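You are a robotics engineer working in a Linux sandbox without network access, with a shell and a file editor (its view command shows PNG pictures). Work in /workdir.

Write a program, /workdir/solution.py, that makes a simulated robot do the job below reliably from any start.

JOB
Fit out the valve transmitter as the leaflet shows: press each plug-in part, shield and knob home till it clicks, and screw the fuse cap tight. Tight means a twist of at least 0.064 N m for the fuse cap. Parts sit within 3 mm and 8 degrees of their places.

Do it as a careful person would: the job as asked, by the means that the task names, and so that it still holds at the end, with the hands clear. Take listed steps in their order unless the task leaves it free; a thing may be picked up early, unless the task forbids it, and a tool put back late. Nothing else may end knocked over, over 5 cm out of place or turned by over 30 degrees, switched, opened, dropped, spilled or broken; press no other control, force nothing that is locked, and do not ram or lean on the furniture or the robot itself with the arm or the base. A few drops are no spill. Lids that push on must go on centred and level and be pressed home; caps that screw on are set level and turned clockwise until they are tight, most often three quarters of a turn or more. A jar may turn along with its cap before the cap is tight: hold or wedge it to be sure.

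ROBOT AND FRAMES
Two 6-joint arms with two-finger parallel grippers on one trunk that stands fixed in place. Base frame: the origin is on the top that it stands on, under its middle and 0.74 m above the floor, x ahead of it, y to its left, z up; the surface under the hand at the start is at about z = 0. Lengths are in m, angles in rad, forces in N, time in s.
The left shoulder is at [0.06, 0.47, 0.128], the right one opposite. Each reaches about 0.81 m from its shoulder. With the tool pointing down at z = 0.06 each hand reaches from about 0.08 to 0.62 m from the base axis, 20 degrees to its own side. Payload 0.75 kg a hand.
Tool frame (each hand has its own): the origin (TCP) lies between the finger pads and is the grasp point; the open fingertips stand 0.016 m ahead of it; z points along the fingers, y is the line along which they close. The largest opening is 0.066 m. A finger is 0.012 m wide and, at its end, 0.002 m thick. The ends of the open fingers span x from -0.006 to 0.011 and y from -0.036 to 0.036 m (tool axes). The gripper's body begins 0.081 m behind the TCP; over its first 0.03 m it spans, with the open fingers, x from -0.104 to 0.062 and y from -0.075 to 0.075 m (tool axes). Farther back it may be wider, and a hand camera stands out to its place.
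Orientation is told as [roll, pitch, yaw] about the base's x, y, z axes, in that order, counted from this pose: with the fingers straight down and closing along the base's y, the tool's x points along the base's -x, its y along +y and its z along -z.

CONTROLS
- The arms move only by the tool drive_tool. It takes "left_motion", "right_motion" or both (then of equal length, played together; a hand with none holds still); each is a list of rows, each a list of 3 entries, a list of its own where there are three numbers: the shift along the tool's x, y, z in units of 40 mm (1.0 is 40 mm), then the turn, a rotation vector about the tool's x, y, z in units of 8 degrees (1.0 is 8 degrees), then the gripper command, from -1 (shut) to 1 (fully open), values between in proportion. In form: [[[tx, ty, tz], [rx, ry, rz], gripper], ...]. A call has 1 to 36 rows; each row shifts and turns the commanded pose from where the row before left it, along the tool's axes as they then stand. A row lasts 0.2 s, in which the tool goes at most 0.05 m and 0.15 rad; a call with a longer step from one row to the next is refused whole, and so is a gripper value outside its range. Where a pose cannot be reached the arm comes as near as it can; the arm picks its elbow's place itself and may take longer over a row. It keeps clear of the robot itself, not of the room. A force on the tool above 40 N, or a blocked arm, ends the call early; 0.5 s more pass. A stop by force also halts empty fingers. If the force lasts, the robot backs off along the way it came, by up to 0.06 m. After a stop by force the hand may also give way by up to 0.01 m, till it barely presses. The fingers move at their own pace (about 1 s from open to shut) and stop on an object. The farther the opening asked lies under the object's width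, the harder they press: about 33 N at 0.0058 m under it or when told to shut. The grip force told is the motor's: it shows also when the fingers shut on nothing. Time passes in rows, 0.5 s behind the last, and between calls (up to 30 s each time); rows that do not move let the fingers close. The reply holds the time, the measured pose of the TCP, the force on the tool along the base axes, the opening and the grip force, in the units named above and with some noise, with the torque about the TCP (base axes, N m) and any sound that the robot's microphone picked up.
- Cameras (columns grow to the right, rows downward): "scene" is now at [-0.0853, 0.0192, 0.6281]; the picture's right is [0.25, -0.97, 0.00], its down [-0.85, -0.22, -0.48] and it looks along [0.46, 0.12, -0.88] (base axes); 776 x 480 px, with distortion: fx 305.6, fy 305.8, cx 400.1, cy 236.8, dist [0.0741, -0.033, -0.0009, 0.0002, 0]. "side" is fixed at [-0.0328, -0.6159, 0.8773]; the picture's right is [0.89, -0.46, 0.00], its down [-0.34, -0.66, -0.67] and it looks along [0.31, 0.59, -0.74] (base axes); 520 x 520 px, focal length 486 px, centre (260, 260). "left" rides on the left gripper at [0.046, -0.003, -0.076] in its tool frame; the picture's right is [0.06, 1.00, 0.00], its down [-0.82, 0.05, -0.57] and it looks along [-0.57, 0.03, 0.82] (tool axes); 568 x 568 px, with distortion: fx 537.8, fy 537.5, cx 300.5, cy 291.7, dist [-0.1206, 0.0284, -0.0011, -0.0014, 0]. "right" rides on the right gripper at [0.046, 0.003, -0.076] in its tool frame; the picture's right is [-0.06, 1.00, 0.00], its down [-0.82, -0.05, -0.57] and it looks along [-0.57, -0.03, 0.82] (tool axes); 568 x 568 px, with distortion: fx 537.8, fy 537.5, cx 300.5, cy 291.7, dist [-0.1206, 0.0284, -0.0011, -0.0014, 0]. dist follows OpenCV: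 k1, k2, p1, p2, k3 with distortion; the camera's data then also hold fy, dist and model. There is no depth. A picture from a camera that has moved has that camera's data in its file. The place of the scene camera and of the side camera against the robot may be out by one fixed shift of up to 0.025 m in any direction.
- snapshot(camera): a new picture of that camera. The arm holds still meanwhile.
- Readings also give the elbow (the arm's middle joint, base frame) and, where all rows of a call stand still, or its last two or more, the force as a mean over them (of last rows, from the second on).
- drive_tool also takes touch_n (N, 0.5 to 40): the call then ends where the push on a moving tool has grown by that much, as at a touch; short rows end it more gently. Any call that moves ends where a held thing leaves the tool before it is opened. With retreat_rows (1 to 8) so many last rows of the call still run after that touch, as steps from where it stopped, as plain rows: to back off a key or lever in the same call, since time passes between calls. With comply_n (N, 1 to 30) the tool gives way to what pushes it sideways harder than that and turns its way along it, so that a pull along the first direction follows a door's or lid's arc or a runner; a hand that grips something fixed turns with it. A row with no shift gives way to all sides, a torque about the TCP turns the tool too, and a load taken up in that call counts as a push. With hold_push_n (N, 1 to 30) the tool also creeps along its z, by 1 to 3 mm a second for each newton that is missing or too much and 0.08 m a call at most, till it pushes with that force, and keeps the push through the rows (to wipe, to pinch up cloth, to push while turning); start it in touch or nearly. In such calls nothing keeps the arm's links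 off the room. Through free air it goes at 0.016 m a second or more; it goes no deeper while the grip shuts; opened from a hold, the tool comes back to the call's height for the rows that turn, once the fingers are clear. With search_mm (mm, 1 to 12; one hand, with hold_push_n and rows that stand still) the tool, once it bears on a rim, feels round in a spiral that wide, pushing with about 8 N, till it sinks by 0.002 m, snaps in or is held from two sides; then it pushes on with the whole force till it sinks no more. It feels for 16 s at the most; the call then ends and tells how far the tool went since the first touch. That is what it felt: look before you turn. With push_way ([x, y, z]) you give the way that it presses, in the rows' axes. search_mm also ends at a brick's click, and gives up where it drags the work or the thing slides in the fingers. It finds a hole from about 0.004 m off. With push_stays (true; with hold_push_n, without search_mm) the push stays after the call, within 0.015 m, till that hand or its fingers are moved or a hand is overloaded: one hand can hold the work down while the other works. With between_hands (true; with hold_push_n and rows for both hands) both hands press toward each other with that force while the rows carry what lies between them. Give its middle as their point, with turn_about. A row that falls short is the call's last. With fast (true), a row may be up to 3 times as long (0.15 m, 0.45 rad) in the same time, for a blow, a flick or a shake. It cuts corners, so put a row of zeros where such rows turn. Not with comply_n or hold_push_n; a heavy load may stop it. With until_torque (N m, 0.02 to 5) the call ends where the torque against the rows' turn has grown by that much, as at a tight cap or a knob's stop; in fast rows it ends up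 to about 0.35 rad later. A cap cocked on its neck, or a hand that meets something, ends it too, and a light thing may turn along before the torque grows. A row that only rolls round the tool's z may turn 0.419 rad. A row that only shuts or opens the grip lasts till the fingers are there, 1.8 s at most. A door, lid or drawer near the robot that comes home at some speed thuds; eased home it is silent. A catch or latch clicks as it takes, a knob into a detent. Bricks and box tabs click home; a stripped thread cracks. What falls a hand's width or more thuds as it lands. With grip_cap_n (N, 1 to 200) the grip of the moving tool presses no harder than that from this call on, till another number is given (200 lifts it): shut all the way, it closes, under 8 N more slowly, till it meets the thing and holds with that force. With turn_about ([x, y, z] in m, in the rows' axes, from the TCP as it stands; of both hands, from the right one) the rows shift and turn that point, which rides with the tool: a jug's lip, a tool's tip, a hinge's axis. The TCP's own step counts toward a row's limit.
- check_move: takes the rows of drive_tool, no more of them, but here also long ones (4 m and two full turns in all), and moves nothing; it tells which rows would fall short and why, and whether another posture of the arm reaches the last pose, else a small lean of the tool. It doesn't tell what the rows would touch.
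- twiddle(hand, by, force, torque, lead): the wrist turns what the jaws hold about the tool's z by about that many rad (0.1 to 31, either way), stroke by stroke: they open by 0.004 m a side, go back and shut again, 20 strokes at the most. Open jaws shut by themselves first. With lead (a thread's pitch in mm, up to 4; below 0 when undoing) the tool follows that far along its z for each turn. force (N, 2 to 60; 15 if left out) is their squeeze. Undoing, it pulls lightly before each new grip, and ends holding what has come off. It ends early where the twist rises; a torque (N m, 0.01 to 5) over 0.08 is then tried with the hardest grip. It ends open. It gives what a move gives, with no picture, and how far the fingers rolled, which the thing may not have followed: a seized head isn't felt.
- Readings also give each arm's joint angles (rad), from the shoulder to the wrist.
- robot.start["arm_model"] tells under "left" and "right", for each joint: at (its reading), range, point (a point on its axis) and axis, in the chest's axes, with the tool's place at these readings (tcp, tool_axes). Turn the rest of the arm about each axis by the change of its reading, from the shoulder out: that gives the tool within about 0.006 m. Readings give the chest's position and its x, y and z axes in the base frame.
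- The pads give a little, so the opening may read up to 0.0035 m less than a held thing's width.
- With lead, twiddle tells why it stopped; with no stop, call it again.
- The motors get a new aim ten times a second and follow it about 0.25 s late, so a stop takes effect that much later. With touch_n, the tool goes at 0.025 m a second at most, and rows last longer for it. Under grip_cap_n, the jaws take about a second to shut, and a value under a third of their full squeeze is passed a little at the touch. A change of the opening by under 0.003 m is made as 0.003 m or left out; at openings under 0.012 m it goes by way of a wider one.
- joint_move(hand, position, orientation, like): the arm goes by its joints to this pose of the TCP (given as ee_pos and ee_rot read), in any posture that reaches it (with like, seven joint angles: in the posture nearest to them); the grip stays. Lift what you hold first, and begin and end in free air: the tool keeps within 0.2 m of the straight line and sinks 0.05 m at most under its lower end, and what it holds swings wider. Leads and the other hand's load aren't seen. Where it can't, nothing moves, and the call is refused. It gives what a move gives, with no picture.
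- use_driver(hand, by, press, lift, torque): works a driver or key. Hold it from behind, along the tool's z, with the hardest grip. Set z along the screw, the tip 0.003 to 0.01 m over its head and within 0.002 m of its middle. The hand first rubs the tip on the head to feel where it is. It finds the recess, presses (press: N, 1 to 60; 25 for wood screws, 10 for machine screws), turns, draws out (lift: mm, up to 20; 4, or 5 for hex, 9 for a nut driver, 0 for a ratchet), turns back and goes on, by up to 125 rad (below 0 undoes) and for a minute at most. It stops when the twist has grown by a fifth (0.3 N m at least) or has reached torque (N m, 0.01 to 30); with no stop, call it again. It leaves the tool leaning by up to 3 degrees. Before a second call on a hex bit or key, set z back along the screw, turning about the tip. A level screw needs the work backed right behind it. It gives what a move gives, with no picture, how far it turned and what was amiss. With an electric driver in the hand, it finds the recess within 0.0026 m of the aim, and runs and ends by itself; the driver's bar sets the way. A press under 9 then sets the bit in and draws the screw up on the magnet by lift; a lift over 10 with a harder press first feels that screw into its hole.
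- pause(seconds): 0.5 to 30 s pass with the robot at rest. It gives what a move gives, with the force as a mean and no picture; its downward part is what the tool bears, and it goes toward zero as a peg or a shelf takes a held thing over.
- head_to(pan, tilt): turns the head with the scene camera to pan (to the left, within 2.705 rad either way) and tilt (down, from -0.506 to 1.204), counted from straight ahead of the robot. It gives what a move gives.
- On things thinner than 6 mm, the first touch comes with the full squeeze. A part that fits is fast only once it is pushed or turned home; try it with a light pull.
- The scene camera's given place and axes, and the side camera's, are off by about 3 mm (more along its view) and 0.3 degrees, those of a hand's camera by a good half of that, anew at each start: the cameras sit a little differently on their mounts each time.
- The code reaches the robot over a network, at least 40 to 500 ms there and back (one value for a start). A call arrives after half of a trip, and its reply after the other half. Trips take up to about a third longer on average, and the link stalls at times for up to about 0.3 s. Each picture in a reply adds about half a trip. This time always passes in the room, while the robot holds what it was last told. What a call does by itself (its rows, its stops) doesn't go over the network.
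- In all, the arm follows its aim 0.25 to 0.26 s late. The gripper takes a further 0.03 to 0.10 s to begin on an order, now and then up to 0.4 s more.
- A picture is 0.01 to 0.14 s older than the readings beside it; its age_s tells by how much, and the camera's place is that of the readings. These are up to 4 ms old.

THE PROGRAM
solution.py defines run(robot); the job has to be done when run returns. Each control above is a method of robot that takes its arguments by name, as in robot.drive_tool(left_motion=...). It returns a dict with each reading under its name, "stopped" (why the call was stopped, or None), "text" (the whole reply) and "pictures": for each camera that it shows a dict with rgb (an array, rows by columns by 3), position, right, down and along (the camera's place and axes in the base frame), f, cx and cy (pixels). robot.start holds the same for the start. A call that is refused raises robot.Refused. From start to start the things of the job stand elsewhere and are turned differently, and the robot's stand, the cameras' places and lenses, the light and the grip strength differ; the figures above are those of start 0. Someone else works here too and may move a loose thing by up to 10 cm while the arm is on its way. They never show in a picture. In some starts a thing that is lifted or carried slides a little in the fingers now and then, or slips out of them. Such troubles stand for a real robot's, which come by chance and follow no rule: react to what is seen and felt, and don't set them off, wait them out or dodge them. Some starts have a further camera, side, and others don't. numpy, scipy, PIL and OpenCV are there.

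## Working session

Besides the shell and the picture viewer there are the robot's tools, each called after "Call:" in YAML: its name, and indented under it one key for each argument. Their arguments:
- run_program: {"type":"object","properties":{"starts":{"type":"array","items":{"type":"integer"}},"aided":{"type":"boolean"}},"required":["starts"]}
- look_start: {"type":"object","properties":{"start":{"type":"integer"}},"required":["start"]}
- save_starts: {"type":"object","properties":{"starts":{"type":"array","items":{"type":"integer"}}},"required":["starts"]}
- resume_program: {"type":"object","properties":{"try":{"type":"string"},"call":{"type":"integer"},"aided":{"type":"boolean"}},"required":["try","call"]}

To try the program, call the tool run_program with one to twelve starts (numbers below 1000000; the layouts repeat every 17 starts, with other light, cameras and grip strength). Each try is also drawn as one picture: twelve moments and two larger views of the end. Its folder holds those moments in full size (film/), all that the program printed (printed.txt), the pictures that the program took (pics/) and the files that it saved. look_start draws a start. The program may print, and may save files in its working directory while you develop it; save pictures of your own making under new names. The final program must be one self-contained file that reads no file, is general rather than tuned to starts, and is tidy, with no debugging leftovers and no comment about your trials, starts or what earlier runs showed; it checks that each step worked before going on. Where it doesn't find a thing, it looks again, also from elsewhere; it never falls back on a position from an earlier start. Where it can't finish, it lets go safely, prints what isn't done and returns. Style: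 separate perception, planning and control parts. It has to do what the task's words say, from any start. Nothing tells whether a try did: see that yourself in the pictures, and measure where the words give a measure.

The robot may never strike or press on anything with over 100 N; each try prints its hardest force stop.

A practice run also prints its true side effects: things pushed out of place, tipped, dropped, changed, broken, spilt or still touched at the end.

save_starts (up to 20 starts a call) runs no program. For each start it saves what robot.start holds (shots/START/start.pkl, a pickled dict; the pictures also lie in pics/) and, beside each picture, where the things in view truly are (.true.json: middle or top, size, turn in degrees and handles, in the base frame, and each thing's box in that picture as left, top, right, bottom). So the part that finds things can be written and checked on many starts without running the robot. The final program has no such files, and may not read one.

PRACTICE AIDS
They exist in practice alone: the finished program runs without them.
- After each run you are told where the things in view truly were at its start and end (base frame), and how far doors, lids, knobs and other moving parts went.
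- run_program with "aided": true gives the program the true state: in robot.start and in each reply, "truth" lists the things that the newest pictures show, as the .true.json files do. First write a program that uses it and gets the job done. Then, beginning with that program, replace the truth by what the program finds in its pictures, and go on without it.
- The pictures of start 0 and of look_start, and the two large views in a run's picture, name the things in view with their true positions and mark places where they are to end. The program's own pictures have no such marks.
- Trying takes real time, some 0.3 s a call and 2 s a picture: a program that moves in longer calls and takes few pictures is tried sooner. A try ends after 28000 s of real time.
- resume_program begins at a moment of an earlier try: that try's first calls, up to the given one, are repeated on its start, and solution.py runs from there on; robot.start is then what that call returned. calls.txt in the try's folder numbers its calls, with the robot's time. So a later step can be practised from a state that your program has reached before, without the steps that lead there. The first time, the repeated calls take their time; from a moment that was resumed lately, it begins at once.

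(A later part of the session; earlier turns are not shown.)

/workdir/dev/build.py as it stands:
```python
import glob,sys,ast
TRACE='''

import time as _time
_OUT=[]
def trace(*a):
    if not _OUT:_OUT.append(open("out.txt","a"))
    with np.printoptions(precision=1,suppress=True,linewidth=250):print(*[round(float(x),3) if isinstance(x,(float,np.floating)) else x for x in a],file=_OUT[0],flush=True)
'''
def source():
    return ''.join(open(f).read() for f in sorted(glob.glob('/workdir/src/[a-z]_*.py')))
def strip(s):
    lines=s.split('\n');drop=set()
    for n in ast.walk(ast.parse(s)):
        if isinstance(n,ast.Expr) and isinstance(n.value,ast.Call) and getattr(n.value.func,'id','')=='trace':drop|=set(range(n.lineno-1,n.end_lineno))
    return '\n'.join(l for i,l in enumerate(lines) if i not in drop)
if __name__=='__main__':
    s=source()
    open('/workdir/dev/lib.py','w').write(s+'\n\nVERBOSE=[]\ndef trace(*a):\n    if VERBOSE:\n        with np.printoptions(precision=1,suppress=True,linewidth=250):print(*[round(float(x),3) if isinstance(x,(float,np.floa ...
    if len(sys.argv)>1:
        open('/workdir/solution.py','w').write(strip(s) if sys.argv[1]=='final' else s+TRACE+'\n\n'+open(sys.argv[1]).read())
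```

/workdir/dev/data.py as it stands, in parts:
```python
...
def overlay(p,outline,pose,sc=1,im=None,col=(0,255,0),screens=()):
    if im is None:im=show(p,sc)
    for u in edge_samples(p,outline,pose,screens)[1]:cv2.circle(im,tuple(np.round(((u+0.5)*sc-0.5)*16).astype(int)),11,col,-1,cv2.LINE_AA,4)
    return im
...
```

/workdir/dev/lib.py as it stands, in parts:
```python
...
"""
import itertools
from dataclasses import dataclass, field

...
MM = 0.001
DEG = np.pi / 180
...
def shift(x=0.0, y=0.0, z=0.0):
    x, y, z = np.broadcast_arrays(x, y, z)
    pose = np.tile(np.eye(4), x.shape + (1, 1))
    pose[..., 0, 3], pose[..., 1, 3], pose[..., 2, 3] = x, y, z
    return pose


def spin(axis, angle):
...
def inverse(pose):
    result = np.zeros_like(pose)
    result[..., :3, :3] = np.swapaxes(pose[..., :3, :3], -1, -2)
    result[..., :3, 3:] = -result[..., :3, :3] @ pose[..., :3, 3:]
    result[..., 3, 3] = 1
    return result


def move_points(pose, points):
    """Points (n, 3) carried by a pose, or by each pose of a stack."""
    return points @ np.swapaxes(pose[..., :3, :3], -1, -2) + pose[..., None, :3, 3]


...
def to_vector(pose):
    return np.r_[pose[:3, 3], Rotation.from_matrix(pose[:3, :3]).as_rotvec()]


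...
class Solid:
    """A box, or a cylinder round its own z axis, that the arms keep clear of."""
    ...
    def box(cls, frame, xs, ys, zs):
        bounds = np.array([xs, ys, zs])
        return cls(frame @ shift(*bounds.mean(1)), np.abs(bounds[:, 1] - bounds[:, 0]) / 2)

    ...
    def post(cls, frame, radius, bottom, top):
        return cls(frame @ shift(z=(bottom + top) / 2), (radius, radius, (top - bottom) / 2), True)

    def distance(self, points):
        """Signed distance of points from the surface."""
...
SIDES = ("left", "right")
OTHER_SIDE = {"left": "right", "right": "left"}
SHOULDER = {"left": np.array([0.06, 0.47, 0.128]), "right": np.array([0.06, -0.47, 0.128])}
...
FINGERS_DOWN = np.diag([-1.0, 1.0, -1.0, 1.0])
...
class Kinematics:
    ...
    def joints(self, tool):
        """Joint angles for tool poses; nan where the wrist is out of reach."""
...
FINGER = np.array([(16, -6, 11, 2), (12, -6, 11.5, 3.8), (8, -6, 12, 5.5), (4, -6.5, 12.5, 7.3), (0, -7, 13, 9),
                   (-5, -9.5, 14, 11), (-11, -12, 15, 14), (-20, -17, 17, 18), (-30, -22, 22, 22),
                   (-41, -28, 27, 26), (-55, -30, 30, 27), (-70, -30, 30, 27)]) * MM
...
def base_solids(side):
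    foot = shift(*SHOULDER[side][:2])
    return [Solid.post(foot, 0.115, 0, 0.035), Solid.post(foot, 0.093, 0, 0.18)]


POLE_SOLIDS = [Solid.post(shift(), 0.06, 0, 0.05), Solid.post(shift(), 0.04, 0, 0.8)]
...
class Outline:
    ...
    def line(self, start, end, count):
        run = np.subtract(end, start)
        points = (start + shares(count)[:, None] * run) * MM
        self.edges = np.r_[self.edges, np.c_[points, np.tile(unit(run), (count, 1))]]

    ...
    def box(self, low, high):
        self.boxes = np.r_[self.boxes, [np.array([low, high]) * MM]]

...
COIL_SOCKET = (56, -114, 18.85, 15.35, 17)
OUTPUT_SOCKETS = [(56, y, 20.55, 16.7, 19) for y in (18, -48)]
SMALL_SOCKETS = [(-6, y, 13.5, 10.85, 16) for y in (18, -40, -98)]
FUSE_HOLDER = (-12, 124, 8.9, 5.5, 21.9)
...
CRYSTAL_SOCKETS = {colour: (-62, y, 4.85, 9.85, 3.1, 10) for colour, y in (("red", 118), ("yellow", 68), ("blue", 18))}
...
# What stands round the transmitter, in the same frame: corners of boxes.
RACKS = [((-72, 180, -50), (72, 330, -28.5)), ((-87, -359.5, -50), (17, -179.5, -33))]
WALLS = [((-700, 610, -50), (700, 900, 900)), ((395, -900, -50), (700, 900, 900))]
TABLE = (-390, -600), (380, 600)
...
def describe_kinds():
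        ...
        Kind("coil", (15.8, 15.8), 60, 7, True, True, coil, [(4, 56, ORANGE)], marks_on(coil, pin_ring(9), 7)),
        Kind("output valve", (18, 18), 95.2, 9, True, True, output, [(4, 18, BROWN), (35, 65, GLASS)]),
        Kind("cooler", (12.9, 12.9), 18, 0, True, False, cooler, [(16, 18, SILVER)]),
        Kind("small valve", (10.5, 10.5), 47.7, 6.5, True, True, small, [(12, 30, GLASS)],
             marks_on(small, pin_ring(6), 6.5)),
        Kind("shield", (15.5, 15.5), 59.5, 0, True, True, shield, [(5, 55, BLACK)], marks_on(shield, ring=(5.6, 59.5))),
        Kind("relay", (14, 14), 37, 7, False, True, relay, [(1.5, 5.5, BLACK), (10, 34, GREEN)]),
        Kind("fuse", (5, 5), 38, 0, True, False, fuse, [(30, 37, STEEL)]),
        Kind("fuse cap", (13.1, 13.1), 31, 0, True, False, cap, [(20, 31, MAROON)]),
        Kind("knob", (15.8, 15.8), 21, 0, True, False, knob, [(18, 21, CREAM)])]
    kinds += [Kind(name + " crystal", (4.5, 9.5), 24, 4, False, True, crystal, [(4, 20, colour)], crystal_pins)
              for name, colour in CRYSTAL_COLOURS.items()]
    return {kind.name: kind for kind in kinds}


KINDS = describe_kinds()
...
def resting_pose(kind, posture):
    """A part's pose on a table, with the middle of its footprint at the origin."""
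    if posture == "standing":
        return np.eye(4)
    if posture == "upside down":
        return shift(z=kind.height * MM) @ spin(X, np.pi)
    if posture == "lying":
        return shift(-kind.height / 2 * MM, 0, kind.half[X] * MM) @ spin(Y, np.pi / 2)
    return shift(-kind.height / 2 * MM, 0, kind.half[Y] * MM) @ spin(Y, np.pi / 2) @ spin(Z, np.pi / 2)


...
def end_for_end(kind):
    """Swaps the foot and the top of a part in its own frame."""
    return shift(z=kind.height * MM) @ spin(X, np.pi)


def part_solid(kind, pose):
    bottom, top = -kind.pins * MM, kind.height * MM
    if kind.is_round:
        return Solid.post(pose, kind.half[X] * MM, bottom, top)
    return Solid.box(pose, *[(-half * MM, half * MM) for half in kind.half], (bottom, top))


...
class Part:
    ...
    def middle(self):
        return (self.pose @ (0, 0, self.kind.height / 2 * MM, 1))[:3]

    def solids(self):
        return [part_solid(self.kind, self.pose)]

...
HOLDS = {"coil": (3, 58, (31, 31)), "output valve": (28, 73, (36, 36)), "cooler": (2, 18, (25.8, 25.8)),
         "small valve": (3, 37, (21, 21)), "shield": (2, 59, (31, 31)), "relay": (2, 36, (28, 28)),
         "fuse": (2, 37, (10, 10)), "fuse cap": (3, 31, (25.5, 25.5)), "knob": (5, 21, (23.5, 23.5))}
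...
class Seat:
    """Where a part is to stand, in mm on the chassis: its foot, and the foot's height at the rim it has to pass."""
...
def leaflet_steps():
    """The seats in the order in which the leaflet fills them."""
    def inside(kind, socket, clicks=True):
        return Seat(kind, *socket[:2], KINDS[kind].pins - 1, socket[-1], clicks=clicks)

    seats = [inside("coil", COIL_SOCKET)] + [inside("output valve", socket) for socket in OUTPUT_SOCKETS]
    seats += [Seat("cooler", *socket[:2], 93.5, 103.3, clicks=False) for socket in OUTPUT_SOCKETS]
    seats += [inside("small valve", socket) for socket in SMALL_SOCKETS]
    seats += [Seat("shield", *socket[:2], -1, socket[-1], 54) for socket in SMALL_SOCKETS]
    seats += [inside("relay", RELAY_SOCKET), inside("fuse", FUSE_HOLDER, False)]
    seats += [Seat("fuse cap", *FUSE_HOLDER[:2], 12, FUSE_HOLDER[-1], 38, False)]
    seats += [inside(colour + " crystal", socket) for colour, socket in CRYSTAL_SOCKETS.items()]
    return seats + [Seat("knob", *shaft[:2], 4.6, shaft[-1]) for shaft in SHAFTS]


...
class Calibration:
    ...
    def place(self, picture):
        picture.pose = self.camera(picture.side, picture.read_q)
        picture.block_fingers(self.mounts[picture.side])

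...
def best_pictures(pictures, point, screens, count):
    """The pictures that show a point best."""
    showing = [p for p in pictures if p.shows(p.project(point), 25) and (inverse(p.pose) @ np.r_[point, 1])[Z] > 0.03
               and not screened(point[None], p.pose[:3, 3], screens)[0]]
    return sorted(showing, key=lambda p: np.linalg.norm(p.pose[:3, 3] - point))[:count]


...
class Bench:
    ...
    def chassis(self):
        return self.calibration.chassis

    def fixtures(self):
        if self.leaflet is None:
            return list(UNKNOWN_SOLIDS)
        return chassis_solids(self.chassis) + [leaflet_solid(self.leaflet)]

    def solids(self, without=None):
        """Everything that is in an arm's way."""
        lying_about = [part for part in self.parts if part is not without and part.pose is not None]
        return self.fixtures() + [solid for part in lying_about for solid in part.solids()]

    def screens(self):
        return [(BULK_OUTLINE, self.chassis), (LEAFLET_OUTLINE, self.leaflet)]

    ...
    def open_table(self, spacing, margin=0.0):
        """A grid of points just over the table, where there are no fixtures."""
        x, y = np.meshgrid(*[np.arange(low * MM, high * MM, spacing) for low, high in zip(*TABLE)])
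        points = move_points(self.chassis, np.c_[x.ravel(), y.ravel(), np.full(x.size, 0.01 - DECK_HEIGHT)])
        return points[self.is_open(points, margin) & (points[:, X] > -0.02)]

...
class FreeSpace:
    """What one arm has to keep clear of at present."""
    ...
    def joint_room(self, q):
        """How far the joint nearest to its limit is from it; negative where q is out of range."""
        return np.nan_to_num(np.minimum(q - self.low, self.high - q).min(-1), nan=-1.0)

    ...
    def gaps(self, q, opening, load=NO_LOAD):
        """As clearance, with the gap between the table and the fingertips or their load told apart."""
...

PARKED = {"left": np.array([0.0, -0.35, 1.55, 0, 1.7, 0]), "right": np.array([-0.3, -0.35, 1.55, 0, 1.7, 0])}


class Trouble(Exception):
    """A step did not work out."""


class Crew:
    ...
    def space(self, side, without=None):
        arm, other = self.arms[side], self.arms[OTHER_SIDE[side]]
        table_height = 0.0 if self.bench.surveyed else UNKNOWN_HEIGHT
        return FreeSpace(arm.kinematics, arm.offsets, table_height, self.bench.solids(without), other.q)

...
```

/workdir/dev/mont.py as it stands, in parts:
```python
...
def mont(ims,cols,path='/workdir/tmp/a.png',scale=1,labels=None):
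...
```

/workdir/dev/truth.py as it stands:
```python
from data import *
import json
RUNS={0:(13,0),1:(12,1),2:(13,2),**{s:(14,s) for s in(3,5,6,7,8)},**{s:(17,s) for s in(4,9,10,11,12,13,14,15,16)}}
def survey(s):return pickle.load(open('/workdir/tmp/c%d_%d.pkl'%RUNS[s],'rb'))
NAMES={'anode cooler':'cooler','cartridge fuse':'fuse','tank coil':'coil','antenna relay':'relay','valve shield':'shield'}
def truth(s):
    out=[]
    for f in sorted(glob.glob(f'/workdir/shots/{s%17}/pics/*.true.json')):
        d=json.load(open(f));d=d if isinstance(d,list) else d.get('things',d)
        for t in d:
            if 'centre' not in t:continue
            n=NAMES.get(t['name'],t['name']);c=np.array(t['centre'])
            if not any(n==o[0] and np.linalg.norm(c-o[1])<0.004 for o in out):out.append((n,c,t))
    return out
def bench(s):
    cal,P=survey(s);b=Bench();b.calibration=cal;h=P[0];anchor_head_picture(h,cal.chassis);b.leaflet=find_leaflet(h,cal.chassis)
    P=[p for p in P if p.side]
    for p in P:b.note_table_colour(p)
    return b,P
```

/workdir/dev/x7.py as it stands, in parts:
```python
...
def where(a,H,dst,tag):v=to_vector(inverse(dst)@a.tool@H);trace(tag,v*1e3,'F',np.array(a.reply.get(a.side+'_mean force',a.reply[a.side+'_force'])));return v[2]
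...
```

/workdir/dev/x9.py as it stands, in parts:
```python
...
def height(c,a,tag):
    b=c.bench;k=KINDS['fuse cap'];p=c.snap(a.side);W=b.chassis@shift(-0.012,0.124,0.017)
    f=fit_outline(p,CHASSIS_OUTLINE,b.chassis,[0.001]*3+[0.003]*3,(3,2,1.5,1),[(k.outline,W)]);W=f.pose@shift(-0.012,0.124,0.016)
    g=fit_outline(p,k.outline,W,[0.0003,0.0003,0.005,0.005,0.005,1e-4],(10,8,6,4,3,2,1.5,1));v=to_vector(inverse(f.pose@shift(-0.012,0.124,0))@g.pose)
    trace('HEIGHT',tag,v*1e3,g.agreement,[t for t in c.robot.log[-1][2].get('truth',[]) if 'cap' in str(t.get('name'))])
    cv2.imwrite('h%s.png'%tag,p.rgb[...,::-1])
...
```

```bash
cd /workdir; python - <<'EOF'
import re
p='src/d_chassis.py';s=open(p).read()
s=s.replace('''RACKS = [((-72, 180, -50), (72, 330, -28.5)), ((-87, -359.5, -50), (17, -179.5, -33))]
''','''RACKS = [((-72, 180, -50), (72, 330, -28.5)), ((-87, -360, -50), (17, -180, -33))]
# The racks' holes for each kind of part: x, y, height of the rim.
RACK_FLOOR = -44.5
RACK_HOLES = {"coil": [(-36, 293, -28.5)], "output valve": [(36, 219, -28.5), (36, 293, -28.5)],
              "relay": [(-36, 219, -28.5)], "small valve": [(-5, y, -33) for y in (-215, -270, -325)],
              "fuse": [(-65, -342, -33)]}
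RACK_HOLES |= {colour + " crystal": [(-65, y, -33) for y in (-204, -252, -300)] for colour in CRYSTAL_SOCKETS}
''')
open(p,'w').write(s)

p='src/e_parts.py';s=open(p).read()
s=s.replace('''def part_solid(kind, pose):
    bottom, top = -kind.pins * MM, kind.height * MM
    if kind.is_round:
        return Solid.post(pose, kind.half[X] * MM, bottom, top)
    return Solid.box(pose, *[(-half * MM, half * MM) for half in kind.half], (bottom, top))
''','''# Round parts that are thinner in places: radius, from height, to height.
STEPPED = {"output valve": [(18, -9, 84), (4.5, 84, 95.2)], "knob": [(11.8, 0, 21), (15.8, 0, 2.3)]}


def part_solids(kind, pose):
    if not kind.is_round:
        return [Solid.box(pose, *[(-half * MM, half * MM) for half in kind.half], (-kind.pins * MM, kind.height * MM))]
    posts = STEPPED.get(kind.name, [(kind.half[X], -kind.pins, kind.height)])
    return [Solid.post(pose, *np.array(post) * MM) for post in posts]
''')
s=s.replace("return [part_solid(self.kind, self.pose)]","return part_solids(self.kind, self.pose)")
s=s.replace('''    seats = [inside("coil", COIL_SOCKET)] + [inside("output valve", socket) for socket in OUTPUT_SOCKETS]''','''    seats = [inside("coil", COIL_SOCKET)] + [inside("output valve", socket) for socket in OUTPUT_SOCKETS]''')
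s=s.replace('''Seat("fuse cap", *FUSE_HOLDER[:2], 12, FUSE_HOLDER[-1], 38, False)''','''Seat("fuse cap", *FUSE_HOLDER[:2], 18.8, FUSE_HOLDER[-1], 38, False)''')
open(p,'w').write(s)
p='src/d_chassis.py';s=open(p).read()
s=s.replace("for y in (18, -48)]","for y in (-48, 18)]")
open(p,'w').write(s)
EOF
cat > src/o_grasps.py <<'EOF'


# ======================================================================
# Planning: how to hold a part
# ======================================================================

FINGER_CORNERS = np.array([(x, 0, z) for z, least, most, _ in FINGER for x in (least, most)])
LEAST_GAP = 0.0008
LEAST_RISE = 0.036


def pad_points(step=0.001, border=0.0015):
    """Points on the part of a finger's face that can be relied on to hold."""
    heights = np.arange(FINGER[0, 0] - border, -0.012, -step)
    least, most = (np.interp(-heights, -FINGER[:, 0], FINGER[:, column]) for column in (1, 2))
    return np.array([(x, 0, z) for z, a, b in zip(heights, least, most) for x in np.arange(a + border, b - border, step)])


PAD = pad_points()


@dataclass
class Grasps:
    """Ways to hold a kind of part: tool poses in its frame, the width held and how badly each one holds."""
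    poses: np.ndarray
    widths: np.ndarray
    costs: np.ndarray
    press_costs: np.ndarray     # how badly it suits pressing the part home


def hold_costs(kind, across, poses):
    """How badly the pads hold in each tool pose, and how far they are off the axis; across is the half width there."""
    bottom, top, _ = HOLDS[kind.name]
    pads = move_points(poses, PAD) / MM
    touch = (np.abs(pads[..., X]) < (1.0 if kind.is_round else across - 1)) & (pads[..., Z] > bottom) & (pads[..., Z] < top)
    count = touch.sum(1) + 1e-9
    centre = (pads * touch[..., None]).sum(1) / count[:, None]
    lever = (np.linalg.norm(pads - centre[:, None], axis=2) * touch).sum(1) / count
    at_edge = np.abs(poses[:, :3, X] @ (1, 0, 0)) * np.abs((move_points(inverse(poses), np.zeros((1, 3)))[:, 0, X] / MM))
    costs = 6 / np.clip(lever, 0.1, 4.5) + 0.02 * np.abs(centre[:, Z] - 0.6 * kind.height)
    return np.where(lever > 1.2, costs, np.inf), np.abs(centre[:, X])


@functools.cache
def grasps_of(name):
    """For each tilt of the tool and each height on the part, the best hold, and the best that spares a table under it."""
    kind, rows = KINDS[name], []
    heights = np.arange(-12, kind.height + 14, max(2, kind.height / 14))
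    x, z = np.meshgrid(np.arange(-18, 18.1), heights)
    for way, width in enumerate(HOLDS[name][2][:1 if kind.half[X] == kind.half[Y] else 2]):
        for tilt in np.arange(-145, 146, 5) * DEG:
            poses = shift(x.ravel() * MM, 0, z.ravel() * MM) @ spin(Y, tilt) @ FINGERS_DOWN
            costs, off_axis = hold_costs(kind, kind.half[way], poses)
            merits = (costs + 0.25 * off_axis).reshape(x.shape)
            beyond = (-np.sign(tilt + 1e-9) * move_points(poses, FINGER_CORNERS)[..., X] / MM).max(1)
            sparing = np.where(beyond.reshape(x.shape) < kind.half[way] - 1.5, merits, np.inf)
            chosen = {row * x.shape[1] + table[row].argmin() for table in (merits, sparing)
                      for row in range(len(heights)) if table[row].min() < 6}
            rows += [(spin(Z, way * np.pi / 2) @ poses[i], width * MM, costs[i] + 0.1 * off_axis[i],
                      0.15 * off_axis[i] + 0.3 * (tilt / (60 * DEG)) ** 2) for i in sorted(chosen)]
    return Grasps(*(np.array(column) for column in zip(*rows)))


def like_turns(kind):
    """The turns about its axis that leave a part looking the same."""
    count = 24 if kind.is_round else 4 if kind.half[X] == kind.half[Y] else 2
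    return spin(Z, np.arange(count) * 2 * np.pi / count)


@dataclass(eq=False)
class Place:
    """Somewhere that a part is, or may be put."""
    pose: np.ndarray
    posture: str
    lift: float = 0.0           # how far the part has to rise to be free
    lowest: float = -1.0        # the least height on the part that the fingers may reach down to
    cost: float = 0.0
    slant: float = 0.1          # how far from level the fingers may close
    seat: Seat = None


@dataclass
class Stance:
    """An arm at a part: the part's pose, turned about its axis to suit, and how to come and go."""
    pose: np.ndarray
    opening: float
    rise: float


class Access:
    """For each grasp, what it costs one arm to be at a part in some place; hopeful until `check` is called."""

    def __init__(self, space, kind, place, grasps, setbacks=()):
        self.space, self.grasps, self.checked = space, grasps, False
        self.turned = place.pose @ like_turns(kind)
        closing, pointing = (grasps.poses[:, :3, axis] @ self.turned[:, Z, :3].T for axis in (Y, Z))
        corners = move_points(grasps.poses, FINGER_CORNERS)
        usable = (np.abs(closing) < place.slant) & (pointing < 0.05) & (corners[..., Z].min(1) > place.lowest)[:, None]
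        self.grasp, self.turn = np.nonzero(usable)
        tools = self.turned[self.turn] @ grasps.poses[self.grasp]
        top = max(solid.pose[Z, 3] + solid.extent[Z] for solid in part_solids(kind, place.pose))
        tips = move_points(tools, FINGER_CORNERS[:6])[..., Z].min(1, initial=np.inf)
        self.rises = np.maximum(top - tips + 0.012, max(place.lift + 0.016, LEAST_RISE))
        self.q = space.kinematics.joints(tools)
        room = np.minimum(space.joint_room(self.q), space.joint_room(space.kinematics.joints(shift(z=self.rises) @ tools)))
        q = np.nan_to_num(self.q, nan=1.0)
        costs = 0.1 / np.maximum(room, 1e-3) + 8 * closing[usable] ** 2 + 0.15 * q[:, 3] ** 2 + 0.03 * q[:, 5] ** 2
        costs += 0.3 / np.maximum(q[:, 2] - 0.2, 0.05) ** 2
        for side, tool in setbacks:
            unlike = np.linalg.norm((tools - tool)[:, :3] * (3, 3, 3, 25), axis=(1, 2))
            costs += 5 * (side == space.side) * np.exp(-unlike ** 2)
        self.choices = np.where(room > 0.025, costs, np.inf)
        self.openings = np.zeros(len(costs))
        self.costs = self.least(self.choices + 0.6)

    def least(self, choices):
        costs = np.full(len(self.grasps.costs), np.inf)
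        np.minimum.at(costs, self.grasp, choices)
        return costs

    def check(self, wanted=None):
        """Takes in how near the hand comes to other things; grasps that are not wanted are given up."""
        left = np.isfinite(self.choices) & (True if wanted is None else wanted[self.grasp])
        tightness = np.full(len(left), np.inf)
        widths = self.grasps.widths[self.grasp]
        for width, (spare, penalty) in itertools.product(np.unique(widths), ((0.016, 0), (0.007, 1.2))):
            index = np.flatnonzero(left & (widths == width))
            gap, tip_gap = self.space.gaps(self.q[index], width + spare)
            cost = np.where((gap > LEAST_GAP) & (tip_gap > LEAST_GAP), penalty + 0.008 / np.maximum(gap, 1e-4), np.inf)
            self.openings[index[cost < tightness[index]]] = width + spare
            tightness[index] = np.minimum(tightness[index], cost)
            left[index] = (cost > 2) & (gap > -0.006) & (tip_gap > -0.003)
        self.choices = self.choices + tightness
        self.costs, self.checked = self.least(self.choices), True

    def stance(self, grasp):
        best = np.where(self.grasp == grasp, self.choices, np.inf).argmin()
        return Stance(self.turned[self.turn[best]], self.openings[best], self.rises[best])
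EOF
python - <<'EOF'
p='/workdir/src/o_grasps.py';s=open(p).read()
s=s.replace('''    at_edge = np.abs(poses[:, :3, X] @ (1, 0, 0)) * np.abs((move_points(inverse(poses), np.zeros((1, 3)))[:, 0, X] / MM))
''','')
open(p,'w').write(s)
p='/workdir/src/a_geometry.py';s=open(p).read()
s=s.replace("import itertools\nfrom dataclasses import dataclass, field","import functools\nimport itertools\nfrom dataclasses import dataclass")
open(p,'w').write(s)
EOF
cat > src/p_routes.py <<'EOF'


# ======================================================================
# Planning: which part to move, with which hand, and where to
# ======================================================================

PARKED = {"left": np.array([0.0, -0.35, 1.55, 0, 1.7, 0]), "right": np.array([-0.3, -0.35, 1.55, 0, 1.7, 0])}
MOVE_COST = 7.0
AWKWARD = 9.0
STANDS_ALONE = ("shield", "cooler", "fuse cap", "knob")


@dataclass
class Move:
    """One part taken up by one arm and put down again; cost is that of its whole way to its seat."""
    part: Part
    side: str
    grasp: np.ndarray
    width: float
    start: Stance
    place: Place
    end: Stance
    cost: float


class Planner:
    def __init__(self, bench):
        self.bench = bench
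        self.setbacks = []      # (side, tool pose) pairs at which something went wrong

    def spaces(self, without=(), filled=()):
        """Each arm's free space, leaving out some parts, and as it will be once some seats are filled."""
        calibration = self.bench.calibration
        solids = self.bench.solids(without)
        solids += [solid for seat in filled for solid in part_solids(KINDS[seat.kind], seat.pose(self.bench.chassis))]
        return [FreeSpace(calibration.kinematics[side], calibration.offsets[side], 0.0, solids, PARKED[OTHER_SIDE[side]])
                for side in SIDES]

    def accesses(self, spaces, kind, place, grasps=None):
        return [Access(space, kind, place, grasps or grasps_of(kind.name), self.setbacks) for space in spaces]

    def seat_place(self, seat):
        lowest = seat.depth + 0.002 if KINDS[seat.kind].pins or seat.kind == "fuse" else 0.002
        return Place(seat.pose(self.bench.chassis), "fitted", seat.lift, lowest, seat=seat)

    @staticmethod
    def present_place(part):
        return Place(part.pose, part.posture, 0.016 * (part.posture == "racked"), slant=0.55)

    def free_spots(self, part, count=9):
        """Well spread spots on the table with room all round."""
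        bench = self.bench
        points = bench.open_table(0.02)
        solids = bench.solids([part]) + POLE_SOLIDS + base_solids("left") + base_solids("right")
        room = np.min([solid.distance(points) for solid in solids], axis=0) - (part.kind.height / 2 + part.kind.pins) * MM
        reach = np.min([np.linalg.norm((points - SHOULDER[side])[:, :2], axis=1) for side in SIDES], axis=0)
        merit = np.minimum(room, 0.05) - 0.1 * np.abs(reach - 0.33)
        merit[(room < 0.015) | (points[:, X] < 0.1) | (np.abs(points[:, Y]) > 0.53)] = -1
        spots = []
        while len(spots) < count and merit.max() > -1:
            spots.append(points[merit.argmax()] * (1, 1, 0))
            merit[np.linalg.norm((points - spots[-1])[:, :2], axis=1) < 0.11] = -1
        return spots

    def resting_places(self, part):
        """Where a part can be put down to be taken up in another way."""
        kind, bench, places = part.kind, self.bench, []
        for spot in self.free_spots(part):
            places += [Place(shift(*spot) @ spin(Z, turn) @ resting_pose(kind, "lying"), "lying", cost=0.5)
                       for turn in np.arange(12) * 30 * DEG]
            if kind.name in STANDS_ALONE:
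                places.append(Place(shift(*spot), "standing", cost=0.5))
        others = [other for other in bench.parts if other is not part]
        for x, y, rim in RACK_HOLES.get(kind.name, ()):
            pose = bench.chassis @ shift(x * MM, y * MM, (RACK_FLOOR + kind.pins) * MM)
            if all(other.solids()[0].distance(pose[:3, 3]) > max(kind.half) * MM + 0.008 for other in others):
                depth = (rim - RACK_FLOOR) * MM
                turns = [0] if kind.is_round else np.arange(0, 360 / len(like_turns(kind)), 15) * DEG
                places += [Place(pose @ spin(Z, turn), "racked", depth, depth + (2 - kind.pins) * MM, 1.5) for turn in turns]
        return places

    def route(self, part, seat, places=(), filled=None):
        """The first move on the best way to a seat, if need be by way of the places; None if there is no way.

        With `filled`, the seats that will be taken by then, the part only goes to one of the places for now.
        """
        kind, grasps, spaces = part.kind, grasps_of(part.kind.name), self.spaces([part])
        goal = self.seat_place(seat)
        source = self.accesses(spaces, kind, self.present_place(part))
        stops = [self.accesses(spaces if filled is None else self.spaces([part], filled), kind, goal)]
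        stops += [self.accesses(spaces, kind, place) for place in places]
        places = [goal, *places]
        for own, final in zip(source, stops[0]):
            own.check(np.isfinite(final.costs) if len(places) == 1 else None)
            final.check(np.isfinite(own.costs) if len(places) == 1 else None)
        taking = np.array([access.costs for access in source]) + grasps.costs + MOVE_COST
        while True:
            at = np.array([[access.costs for access in stop] for stop in stops])
            extra = np.array([place.cost for place in places])
            onward = np.r_[0, np.full(len(places) - 1, np.inf)]
            putting = at + np.where(np.arange(len(places))[:, None, None] == 0, grasps.press_costs, 0)
            for _ in range(3):
                holding = (putting + onward[:, None, None]).min(0)
                onward[1:] = ((at + grasps.costs + holding).min((1, 2)) + MOVE_COST + extra)[1:]
            ending = putting + onward[:, None, None]
            first = taking + ending[(filled is not None):].min(0, initial=np.inf)
            if not np.isfinite(first.min()):
                return None
            arm, grasp = np.unravel_index(first.argmin(), first.shape)
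            legs = [((filled is not None) + ending[(filled is not None):, arm, grasp].argmin(), arm, grasp)]
            used = [stops[legs[0][0]][arm]]
            while legs[-1][0] != 0 and len(legs) < 5:
                stop = legs[-1][0]
                next_arm, next_grasp = np.unravel_index((at[stop] + grasps.costs + ending.min(0)).argmin(), first.shape)
                legs.append((ending[:, next_arm, next_grasp].argmin(), next_arm, next_grasp))
                used += [stops[stop][next_arm], stops[legs[-1][0]][next_arm]]
            unchecked = [access for access in used if not access.checked]
            if not unchecked:
                return Move(part, SIDES[arm], grasps.poses[grasp], grasps.widths[grasp], source[arm].stance(grasp),
                            places[legs[0][0]], used[0].stance(grasp), first.min())
            for access in set(unchecked):
                access.check()

    def pick_cost(self, part, without=(), filled=()):
        """How awkward it is at best to take a part up."""
        accesses = self.accesses(self.spaces([part, *without], filled), part.kind, self.present_place(part))
        for access in accesses:
            access.check()
        return min((access.costs + access.grasps.costs).min() for access in accesses)

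    def put_aside(self, part, open_seats):
        """A move that takes a part to somewhere from where it can be fitted when its turn comes."""
        turn = next(index for index, seat in enumerate(open_seats) if seat.kind == part.kind.name)
        return self.route(part, open_seats[turn], self.resting_places(part), open_seats[:turn])

    def make_room(self, part, open_seats):
        """A move that takes away a neighbour which keeps the hand from a part."""
        others = [other for other in self.bench.loose_parts() if other is not part]
        others.sort(key=lambda other: other.solids()[0].distance(part.middle))
        for count in range(1, 4):
            if self.pick_cost(part, others[:count]) < 2 * AWKWARD:
                return next(filter(None, (self.put_aside(other, open_seats) for other in others[:count][::-1])), None)
        return None

    def rescue(self, move, open_seats):
        """A move that takes a part away before the given move would shut it in."""
        for part in self.bench.loose_parts():
            if part is not move.part and np.linalg.norm((part.middle - move.end.pose[:3, 3])[:2]) < 0.2:
                later = self.pick_cost(part, [move.part], open_seats[:1])
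                if later > AWKWARD and self.pick_cost(part) < later - 3:
                    rescue = self.put_aside(part, open_seats)
                    if rescue:
                        return rescue
        return None

    def next_move(self, open_seats):
        """The next move towards filling the first of the open seats; None if there is none."""
        seat = open_seats[0]
        parts = [part for part in self.bench.loose_parts() if part.kind.name == seat.kind]
        moves = [self.route(part, seat) for part in parts]
        if min((move.cost for move in moves if move), default=np.inf) > 2 * MOVE_COST + AWKWARD:
            moves = [self.route(part, seat, self.resting_places(part)) for part in parts]
        move = min(filter(None, moves), key=lambda candidate: candidate.cost, default=None)
        if move is None:
            return next(filter(None, (self.make_room(part, open_seats) for part in parts)), None)
        return move.place.seat and self.rescue(move, open_seats) or move
EOF
python - <<'EOF'
p='/workdir/src/k_bench.py';s=open(p).read()
s=s.replace('''    def solids(self, without=None):
        """Everything that is in an arm's way."""
        lying_about = [part for part in self.parts if part is not without and part.pose is not None]
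        return self.fixtures() + [solid for part in lying_about for solid in part.solids()]
''','''    def loose_parts(self):
        return [part for part in self.parts if part.posture != "fitted"]

    def solids(self, without=()):
        """Everything that is in an arm's way."""
        return self.fixtures() + [solid for part in self.parts if part not in without for solid in part.solids()]
''')
open(p,'w').write(s)
p='/workdir/src/t_crew.py';s=open(p).read()
s=s.replace('''PARKED = {"left": np.array([0.0, -0.35, 1.55, 0, 1.7, 0]), "right": np.array([-0.3, -0.35, 1.55, 0, 1.7, 0])}


class Trouble''','''class Trouble''').replace("without=None","without=()")
open(p,'w').write(s)
EOF
cat > dev/t25.py <<'EOF'
from truth import *
import sys,time,copy
np.set_printoptions(precision=3,suppress=True,linewidth=200)
def load(s):
    b,P=bench(s);F=pickle.load(open(f'/workdir/tmp/d{s}.pkl','rb'))[0];b.surveyed=True
    b.parts=[Part(KINDS[p.kind.name],p.pose,p.posture,p.score) for p in F]
    for p in b.parts:
        if p.kind.name=='shield':
            o=min([o for o in truth(s) if o[0]=='shield'],key=lambda o:np.linalg.norm(o[1]-p.middle))
            if np.cos(np.arctan2(p.pose[1,2],p.pose[0,2])-np.radians(o[2]['yaw']))<-0.5:p.pose=p.pose@end_for_end(p.kind)
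    return b
def tau(g):return int(round(np.degrees(np.arctan2(np.hypot(g[0,0],g[1,0])*0+g[2,0],-g[2,2]))))
if __name__=='__main__':
  for s in map(int,sys.argv[1:]):
    b=load(s);pl=Planner(b);seats=leaflet_steps();t0=time.time();line=[];n=0;tries=0
    while seats:
        m=pl.next_move(seats);tries+=1
        if m is None or tries>7:
            ps=[p for p in b.loose_parts() if p.kind.name==seats[0].kind]
            line.append('\n   FAIL %s %s\n  '%(seats[0].kind,[((p.middle*1e3).round().tolist(),((p.middle-b.chassis[:3,3])*1e3).round().tolist()[:2],int(np.degrees(np.arctan2(p.pose[1,2],p.pose[0,2]))),round(pl.pick_cost(p),1)) for p in ps]))
            if ps:ps[0].pose,ps[0].posture=seats[0].pose(b.chassis),'fitted'
            seats.pop(0);tries=0;continue
        n+=1;line.append('%s%s:%s%d%s(%.0f)'%('' if m.part.kind.name==seats[0].kind else '*',''.join(w[:3] for w in m.part.kind.name.split()),m.side[0],tau(m.grasp),'' if m.place.seat else '>'+m.place.posture[:4],m.cost))
        m.part.pose,m.part.posture=m.end.pose,m.place.posture
        if m.place.seat:seats.pop(0);tries=0
    print(s,n,'%.0fs'%(time.time()-t0),' '.join(line),flush=True)
EOF
cd dev; python build.py; python -c "
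from lib import *
import time
for n in KINDS:t=time.time();print(n,len(grasps_of(n).costs),round(time.time()-t,1))"; timeout 500 python t25.py 7
```

```text
coil 1568 2.6
output valve 836 1.6
cooler 1642 2.0
small valve 1577 2.0
shield 1663 1.9
relay 2484 2.2
fuse 1619 2.2
fuse cap 2030 2.4
knob 1551 2.2
red crystal 4669 4.6
yellow crystal 4669 4.6
blue crystal 4669 5.6
7 24 88s coi:l-60(11) outval:r60(12) outval:l-110>lyin(22) outval:l45(11) coo:l-40(12) coo:l-25(11) smaval:r55(12) smaval:r65(12) smaval:r-80(12) shi:r40(14) shi:r-65(16) shi:r-90(17) rel:l40(13) fus:r-30(13) fuscap:l-15(10) redcry:r65>lyin(37) redcry:l35(18) yelcry:r100>lyin(39) yelcry:r-60>rack(28) yelcry:r-10(12) blucry:r-60>rack(28) blucry:r-5(11) kno:r0(10) kno:r15(10)
```

```bash
cd /workdir; export OMP_NUM_THREADS=1 OPENBLAS_NUM_THREADS=1; sed -i 's|max(2, kind.height / 14))|max(2.5, kind.height / 10))|; s|if table\[row\].min() < 6}|if table[row].min() < 5.5}|' src/o_grasps.py; cd dev; python build.py; (timeout 570 python t25.py 0 1 2 3 4 5 6 8 > ../tmp/o1 2>&1 &) ; timeout 570 python t25.py 9 10 11 12 13 14 15 16 > ../tmp/o2 2>&1; sleep 5; cat ../tmp/o1 ../tmp/o2
```

```text
0 28 108s coi:l-95>lyin(21) coi:l-55(11) outval:l-60(11) outval:l55(12) coo:l35(11) coo:l25(11) smaval:r60(13) smaval:r120>lyin(22) smaval:r-55(11) smaval:r95>lyin(24) smaval:r60(11) shi:r40(14) shi:r-75(18) shi:r115>lyin(21) shi:r-50(11) rel:l45(12) fus:l-20(13) fuscap:l-15(10) redcry:r75>lyin(31) redcry:l35(19) yelcry:r100>lyin(39) yelcry:r40>rack(28) yelcry:r-25(12) blucry:r120>lyin(40) blucry:r-60>rack(28) blucry:r-10(12) kno:r0(11) kno:r0(10)
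1 27 70s coi:l-60(11) outval:l-70(12) outval:l-100>lyin(23) outval:l40(11) coo:l35(12) coo:l-25(12) smaval:r40(12) smaval:r55(12) smaval:r70(12) shi:r35(16) shi:r120>lyin(22) shi:r45(12) shi:r70>lyin(26) shi:r55(11) rel:l-100>lyin(27) rel:l40(13) fus:r-30(13) fuscap:l5(11) redcry:r-60>rack(29) redcry:r20(12) yelcry:r-60>rack(29) yelcry:r-10(12) blucry:r100>lyin(38) blucry:r-60>rack(28) blucry:r-10(11) kno:r0(10) kno:r-20(11)
2 25 53s coi:l-80(23) outval:l70(12) outval:l-90(19) coo:l-40(12) coo:l-25(12) smaval:r55(12) smaval:r-95>lyin(22) smaval:r-55(11) smaval:r-110>lyin(22) smaval:r60(11) shi:r40(12) shi:r-65(17) shi:r70(13) rel:l50(15) fus:l-25(13) fuscap:l-15(10) redcry:r-60>rack(30) redcry:r20(12) yelcry:r-60>rack(29) yelcry:r-10(12) blucry:r-95>lyin(39) blucry:r-60>rack(27) blucry:r-10(11) kno:r0(10) kno:r-20(11)
3 26 56s coi:l-55(12) outval:l-65(15) outval:l120>lyin(22) *redcry:l-115>lyin(45) outval:l-45(11) coo:l-40(12) coo:l-25(11) smaval:r60(13) smaval:r40(12) smaval:r-85(14) shi:r40(12) shi:r60(16) shi:r-105>lyin(21) shi:r-55(11) rel:l105>lyin(24) rel:l40(13) fus:r-30(13) fuscap:l-15(10) redcry:r-60>rack(30) redcry:r20(12) yelcry:r40>rack(32) yelcry:r-10(12) blucry:r40>rack(28) blucry:r5(11) kno:r-20(11) kno:r-25(11)
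4 29 59s coi:l95>lyin(22) coi:l-60(11) outval:l-60(11) outval:l-115>lyin(21) outval:l-55(11) coo:l30(12) coo:l10(12) smaval:r-70(15) smaval:r105>lyin(24) smaval:r40(12) smaval:r85>lyin(26) smaval:r60(11) shi:r45(13) shi:r35(14) shi:r60(16) rel:l-110>lyin(26) rel:l35(16) fus:r-35(15) fuscap:l5(10) redcry:r120>lyin(43) redcry:r40>rack(30) redcry:r-35(14) yelcry:r40>rack(29) yelcry:r-25(13) blucry:r80>lyin(40) blucry:r40>rack(28) blucry:r-10(12) kno:r-25(11) kno:r30(11)
5 26 72s coi:l-60(11) outval:l-75(14) outval:l120>lyin(21) outval:l40(10) 
   FAIL cooler [([18.0, 345.0, 9.0], [-278.0, 306.0], -21, np.float64(inf))]
   
   FAIL cooler []
   smaval:r-70(14) smaval:r65(14) smaval:r-70(12) shi:r-45(13) shi:r50(15) shi:r-95>lyin(26) shi:r40(11) rel:l80>lyin(31) rel:l35(16) fus:r-35(13) fuscap:l-15(10) redcry:r-80>lyin(41) redcry:r40>rack(30) redcry:r-30(13) yelcry:r100>lyin(39) yelcry:r40>rack(29) yelcry:r-25(13) blucry:r95>lyin(39) blucry:r40>rack(28) blucry:r-10(12) kno:r-30(12) kno:r-15(12)
9 27 94s coi:l100>lyin(23) coi:l-60(11) outval:l-55(10) outval:l-50(11) coo:l35(11) coo:l-15(12) smaval:r50(14) smaval:r65(13) smaval:r-95>lyin(23) smaval:r60(11) shi:r40(13) shi:r-115>lyin(24) shi:r40(12) shi:r-80(17) rel:l-130>lyin(28) rel:l35(16) fus:r-35(14) fuscap:l-15(10) redcry:r100>lyin(40) redcry:r40>rack(29) redcry:r-30(13) yelcry:r-60>rack(29) yelcry:r-25(13) blucry:r40>rack(28) blucry:r-10(12) kno:r-15(11) kno:r-25(11)
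10 25 62s coi:l-55(11) outval:l-60(11) outval:l115>lyin(21) outval:l-50(11) coo:r-30(12) coo:l25(12) smaval:r60(13) smaval:r120>lyin(22) smaval:r55(11) 
   FAIL small valve [([475.0, -25.0, 11.0], [130.0, -18.0], -117, np.float64(inf))]
   shi:r-60(14) shi:r115>lyin(21) shi:r-50(11) shi:r115>lyin(21) shi:r55(11) rel:l45(16) fus:r-30(14) fuscap:l5(10) redcry:r-60>rack(30) redcry:r-25(12) yelcry:r40>rack(28) yelcry:r-10(12) blucry:r-60>rack(28) blucry:r-10(11) kno:r0(10) kno:r-20(11)
11 24 35s coi:l-60(11) outval:l-60(11) outval:l-60(12) coo:l-40(12) coo:l-25(11) smaval:l60(14) smaval:r70(14) smaval:r-100>lyin(22) smaval:r60(11) shi:r40(13) shi:r35(13) shi:r60(11) rel:l90>lyin(23) rel:l40(13) fus:r-30(13) fuscap:l-15(10) redcry:r-60>rack(29) redcry:r20(12) yelcry:r40>rack(28) yelcry:r-10(12) blucry:r-60>rack(28) blucry:r-10(11) kno:r0(10) kno:r0(10)
12 24 44s coi:l-60(12) outval:l-60(11) outval:l55(11) coo:l-40(12) coo:l-20(12) smaval:r-60(12) smaval:r70(14) smaval:r-75(17) shi:r40(13) shi:r45(12) shi:r65(12) rel:l-95>lyin(26) rel:l40(13) fus:l-30(13) fuscap:l-15(10) redcry:r-60>rack(31) redcry:r-25(12) yelcry:r-60>rack(29) yelcry:r-10(12) blucry:r-95>lyin(41) blucry:r-60>rack(28) blucry:r-10(11) kno:r0(10) kno:r0(11)
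13 25 53s coi:l-70(13) outval:l-45(11) outval:l-80(16) coo:l35(12) coo:l-25(11) smaval:r40(12) smaval:r115>lyin(22) smaval:r55(11) smaval:r-95>lyin(25) smaval:r60(11) shi:r50(14) shi:r-65(16) shi:r80(17) rel:l50(15) fus:r30(15) fuscap:l5(10) redcry:r40>rack(29) redcry:r-25(12) yelcry:r95>lyin(38) yelcry:r-60>rack(28) yelcry:r-10(12) blucry:r40>rack(29) blucry:r5(11) kno:r-20(11) kno:r-10(11)
14 27 67s coi:l-55(11) outval:l-50(10) outval:l-55(11) coo:l-15(12) 
   FAIL cooler [([175.0, 432.0, 9.0], [-121.0, 393.0], 137, np.float64(inf))]
   smaval:r40(12) smaval:r-135>lyin(25) smaval:r40(12) smaval:r-105>lyin(24) smaval:r60(11) shi:r40(13) shi:r40(12) shi:r-115>lyin(24) shi:r40(11) rel:l100>lyin(26) rel:l35(15) fus:r-35(14) fuscap:l-15(10) redcry:r95>lyin(40) redcry:r40>rack(30) redcry:r-30(13) yelcry:r-60>rack(29) yelcry:r-25(13) blucry:r90>lyin(38) blucry:r40>rack(28) blucry:r-10(12) kno:r-30(11) kno:r-30(11)
15 22 39s coi:l-60(11) outval:r75(21) outval:l-120>lyin(23) outval:l-50(11) coo:l-40(12) coo:l35(11) smaval:r-60(13) smaval:r65(13) smaval:r-80(13) shi:r-50(13) shi:r35(14) shi:r85(20) rel:l50(15) 
   FAIL fuse []
   fuscap:l-15(10) redcry:r-60>rack(29) redcry:r20(12) yelcry:r-60>rack(28) yelcry:r-10(12) blucry:r-60>rack(28) blucry:r-10(11) kno:r-20(11) kno:r-20(11)
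16 24 52s coi:l-80(15) *smaval:r-95>lyin(24) outval:l-50(11) outval:l-60(12) coo:l-40(12) coo:l-25(11) smaval:r40(12) smaval:r-55(12) smaval:r-70(12) shi:l45(14) shi:r-65(15) shi:r70(12) rel:l45(12) fus:r-30(13) fuscap:l-15(10) redcry:r-60>rack(29) redcry:r20(12) yelcry:l-90>lyin(29) yelcry:l35(18) blucry:r100>lyin(38) blucry:r-60>rack(28) blucry:r-10(11) kno:r0(10) kno:r0(10)
```

```bash
cd /workdir/dev; export OMP_NUM_THREADS=1 OPENBLAS_NUM_THREADS=1; sleep 60; tail -n +10 ../tmp/o1; cat > t26.py <<'EOF'
from t25 import *
from mont import *
ims=[]
for s,name,xy in((5,'cooler',(18,345)),(10,'small valve',(475,-25)),(14,'cooler',(175,432))):
    b=load(s);pl=Planner(b);p=min(b.parts,key=lambda p:np.linalg.norm(p.middle[:2]*1e3-xy));print(s,p.kind.name,p.score,pl.pick_cost(p),pl.pick_cost(p,[q for q in b.parts if q is not p]),'leaflet',to_vector(inverse(b.chassis)@b.leaflet)[:3])
    print([(o[0],o[1]) for o in truth(s) if o[0]==name])
    P=bench(s)[1];ims+=[overlay(q,p.kind.outline,p.pose) for q in best_pictures(P,p.middle,b.screens(),2)]
print([(o[0],o[1]) for o in truth(15) if o[0]=='fuse'],to_vector(load(15).chassis))
mont(ims,3,scale=0.7)
EOF
python t26.py
```

```text
   smaval:r-70(14) smaval:r65(14) smaval:r-70(12) shi:r-45(13) shi:r50(15) shi:r-95>lyin(26) shi:r40(11) rel:l80>lyin(31) rel:l35(16) fus:r-35(13) fuscap:l-15(10) redcry:r-80>lyin(41) redcry:r40>rack(30) redcry:r-30(13) yelcry:r100>lyin(39) yelcry:r40>rack(29) yelcry:r-25(13) blucry:r95>lyin(39) blucry:r40>rack(28) blucry:r-10(12) kno:r-30(12) kno:r-15(12)
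6 25 54s coi:l50(15) outval:l-70(13) outval:l115>lyin(21) outval:l40(11) coo:l35(11) coo:l-15(11) smaval:r-50(13) smaval:r40(12) smaval:r-75(12) shi:l-80(23) shi:r-70(17) shi:r-80(14) rel:l-95>lyin(26) rel:l35(16) fus:r-35(14) fuscap:l-15(10) redcry:r-60>rack(30) redcry:r-30(13) yelcry:r80>lyin(40) yelcry:r40>rack(29) yelcry:r-25(13) blucry:r-60>rack(28) blucry:r-10(12) kno:r-10(11) kno:r0(11)
5 cooler 0.4038594715012817 inf inf leaflet [ 0.188 -0.098 -0.045]
[('cooler', array([0.131, 0.15 , 0.009])), ('cooler', array([0.02 , 0.346, 0.009]))]
10 small valve 0.578624658696601 inf inf leaflet [ 0.176  0.079 -0.045]
[('small valve', array([ 0.613, -0.218,  0.01 ])), ('small valve', array([ 0.493, -0.287,  0.01 ])), ('small valve', array([ 0.479, -0.027,  0.01 ]))]
14 cooler 0.6021628417384829 inf inf leaflet [ 0.192 -0.05  -0.046]
[('cooler', array([0.431, 0.145, 0.009])), ('cooler', array([0.177, 0.433, 0.009]))]
[('fuse', array([ 0.424, -0.325,  0.019]))] [ 0.345 -0.013  0.051  0.     0.    -0.009]
```

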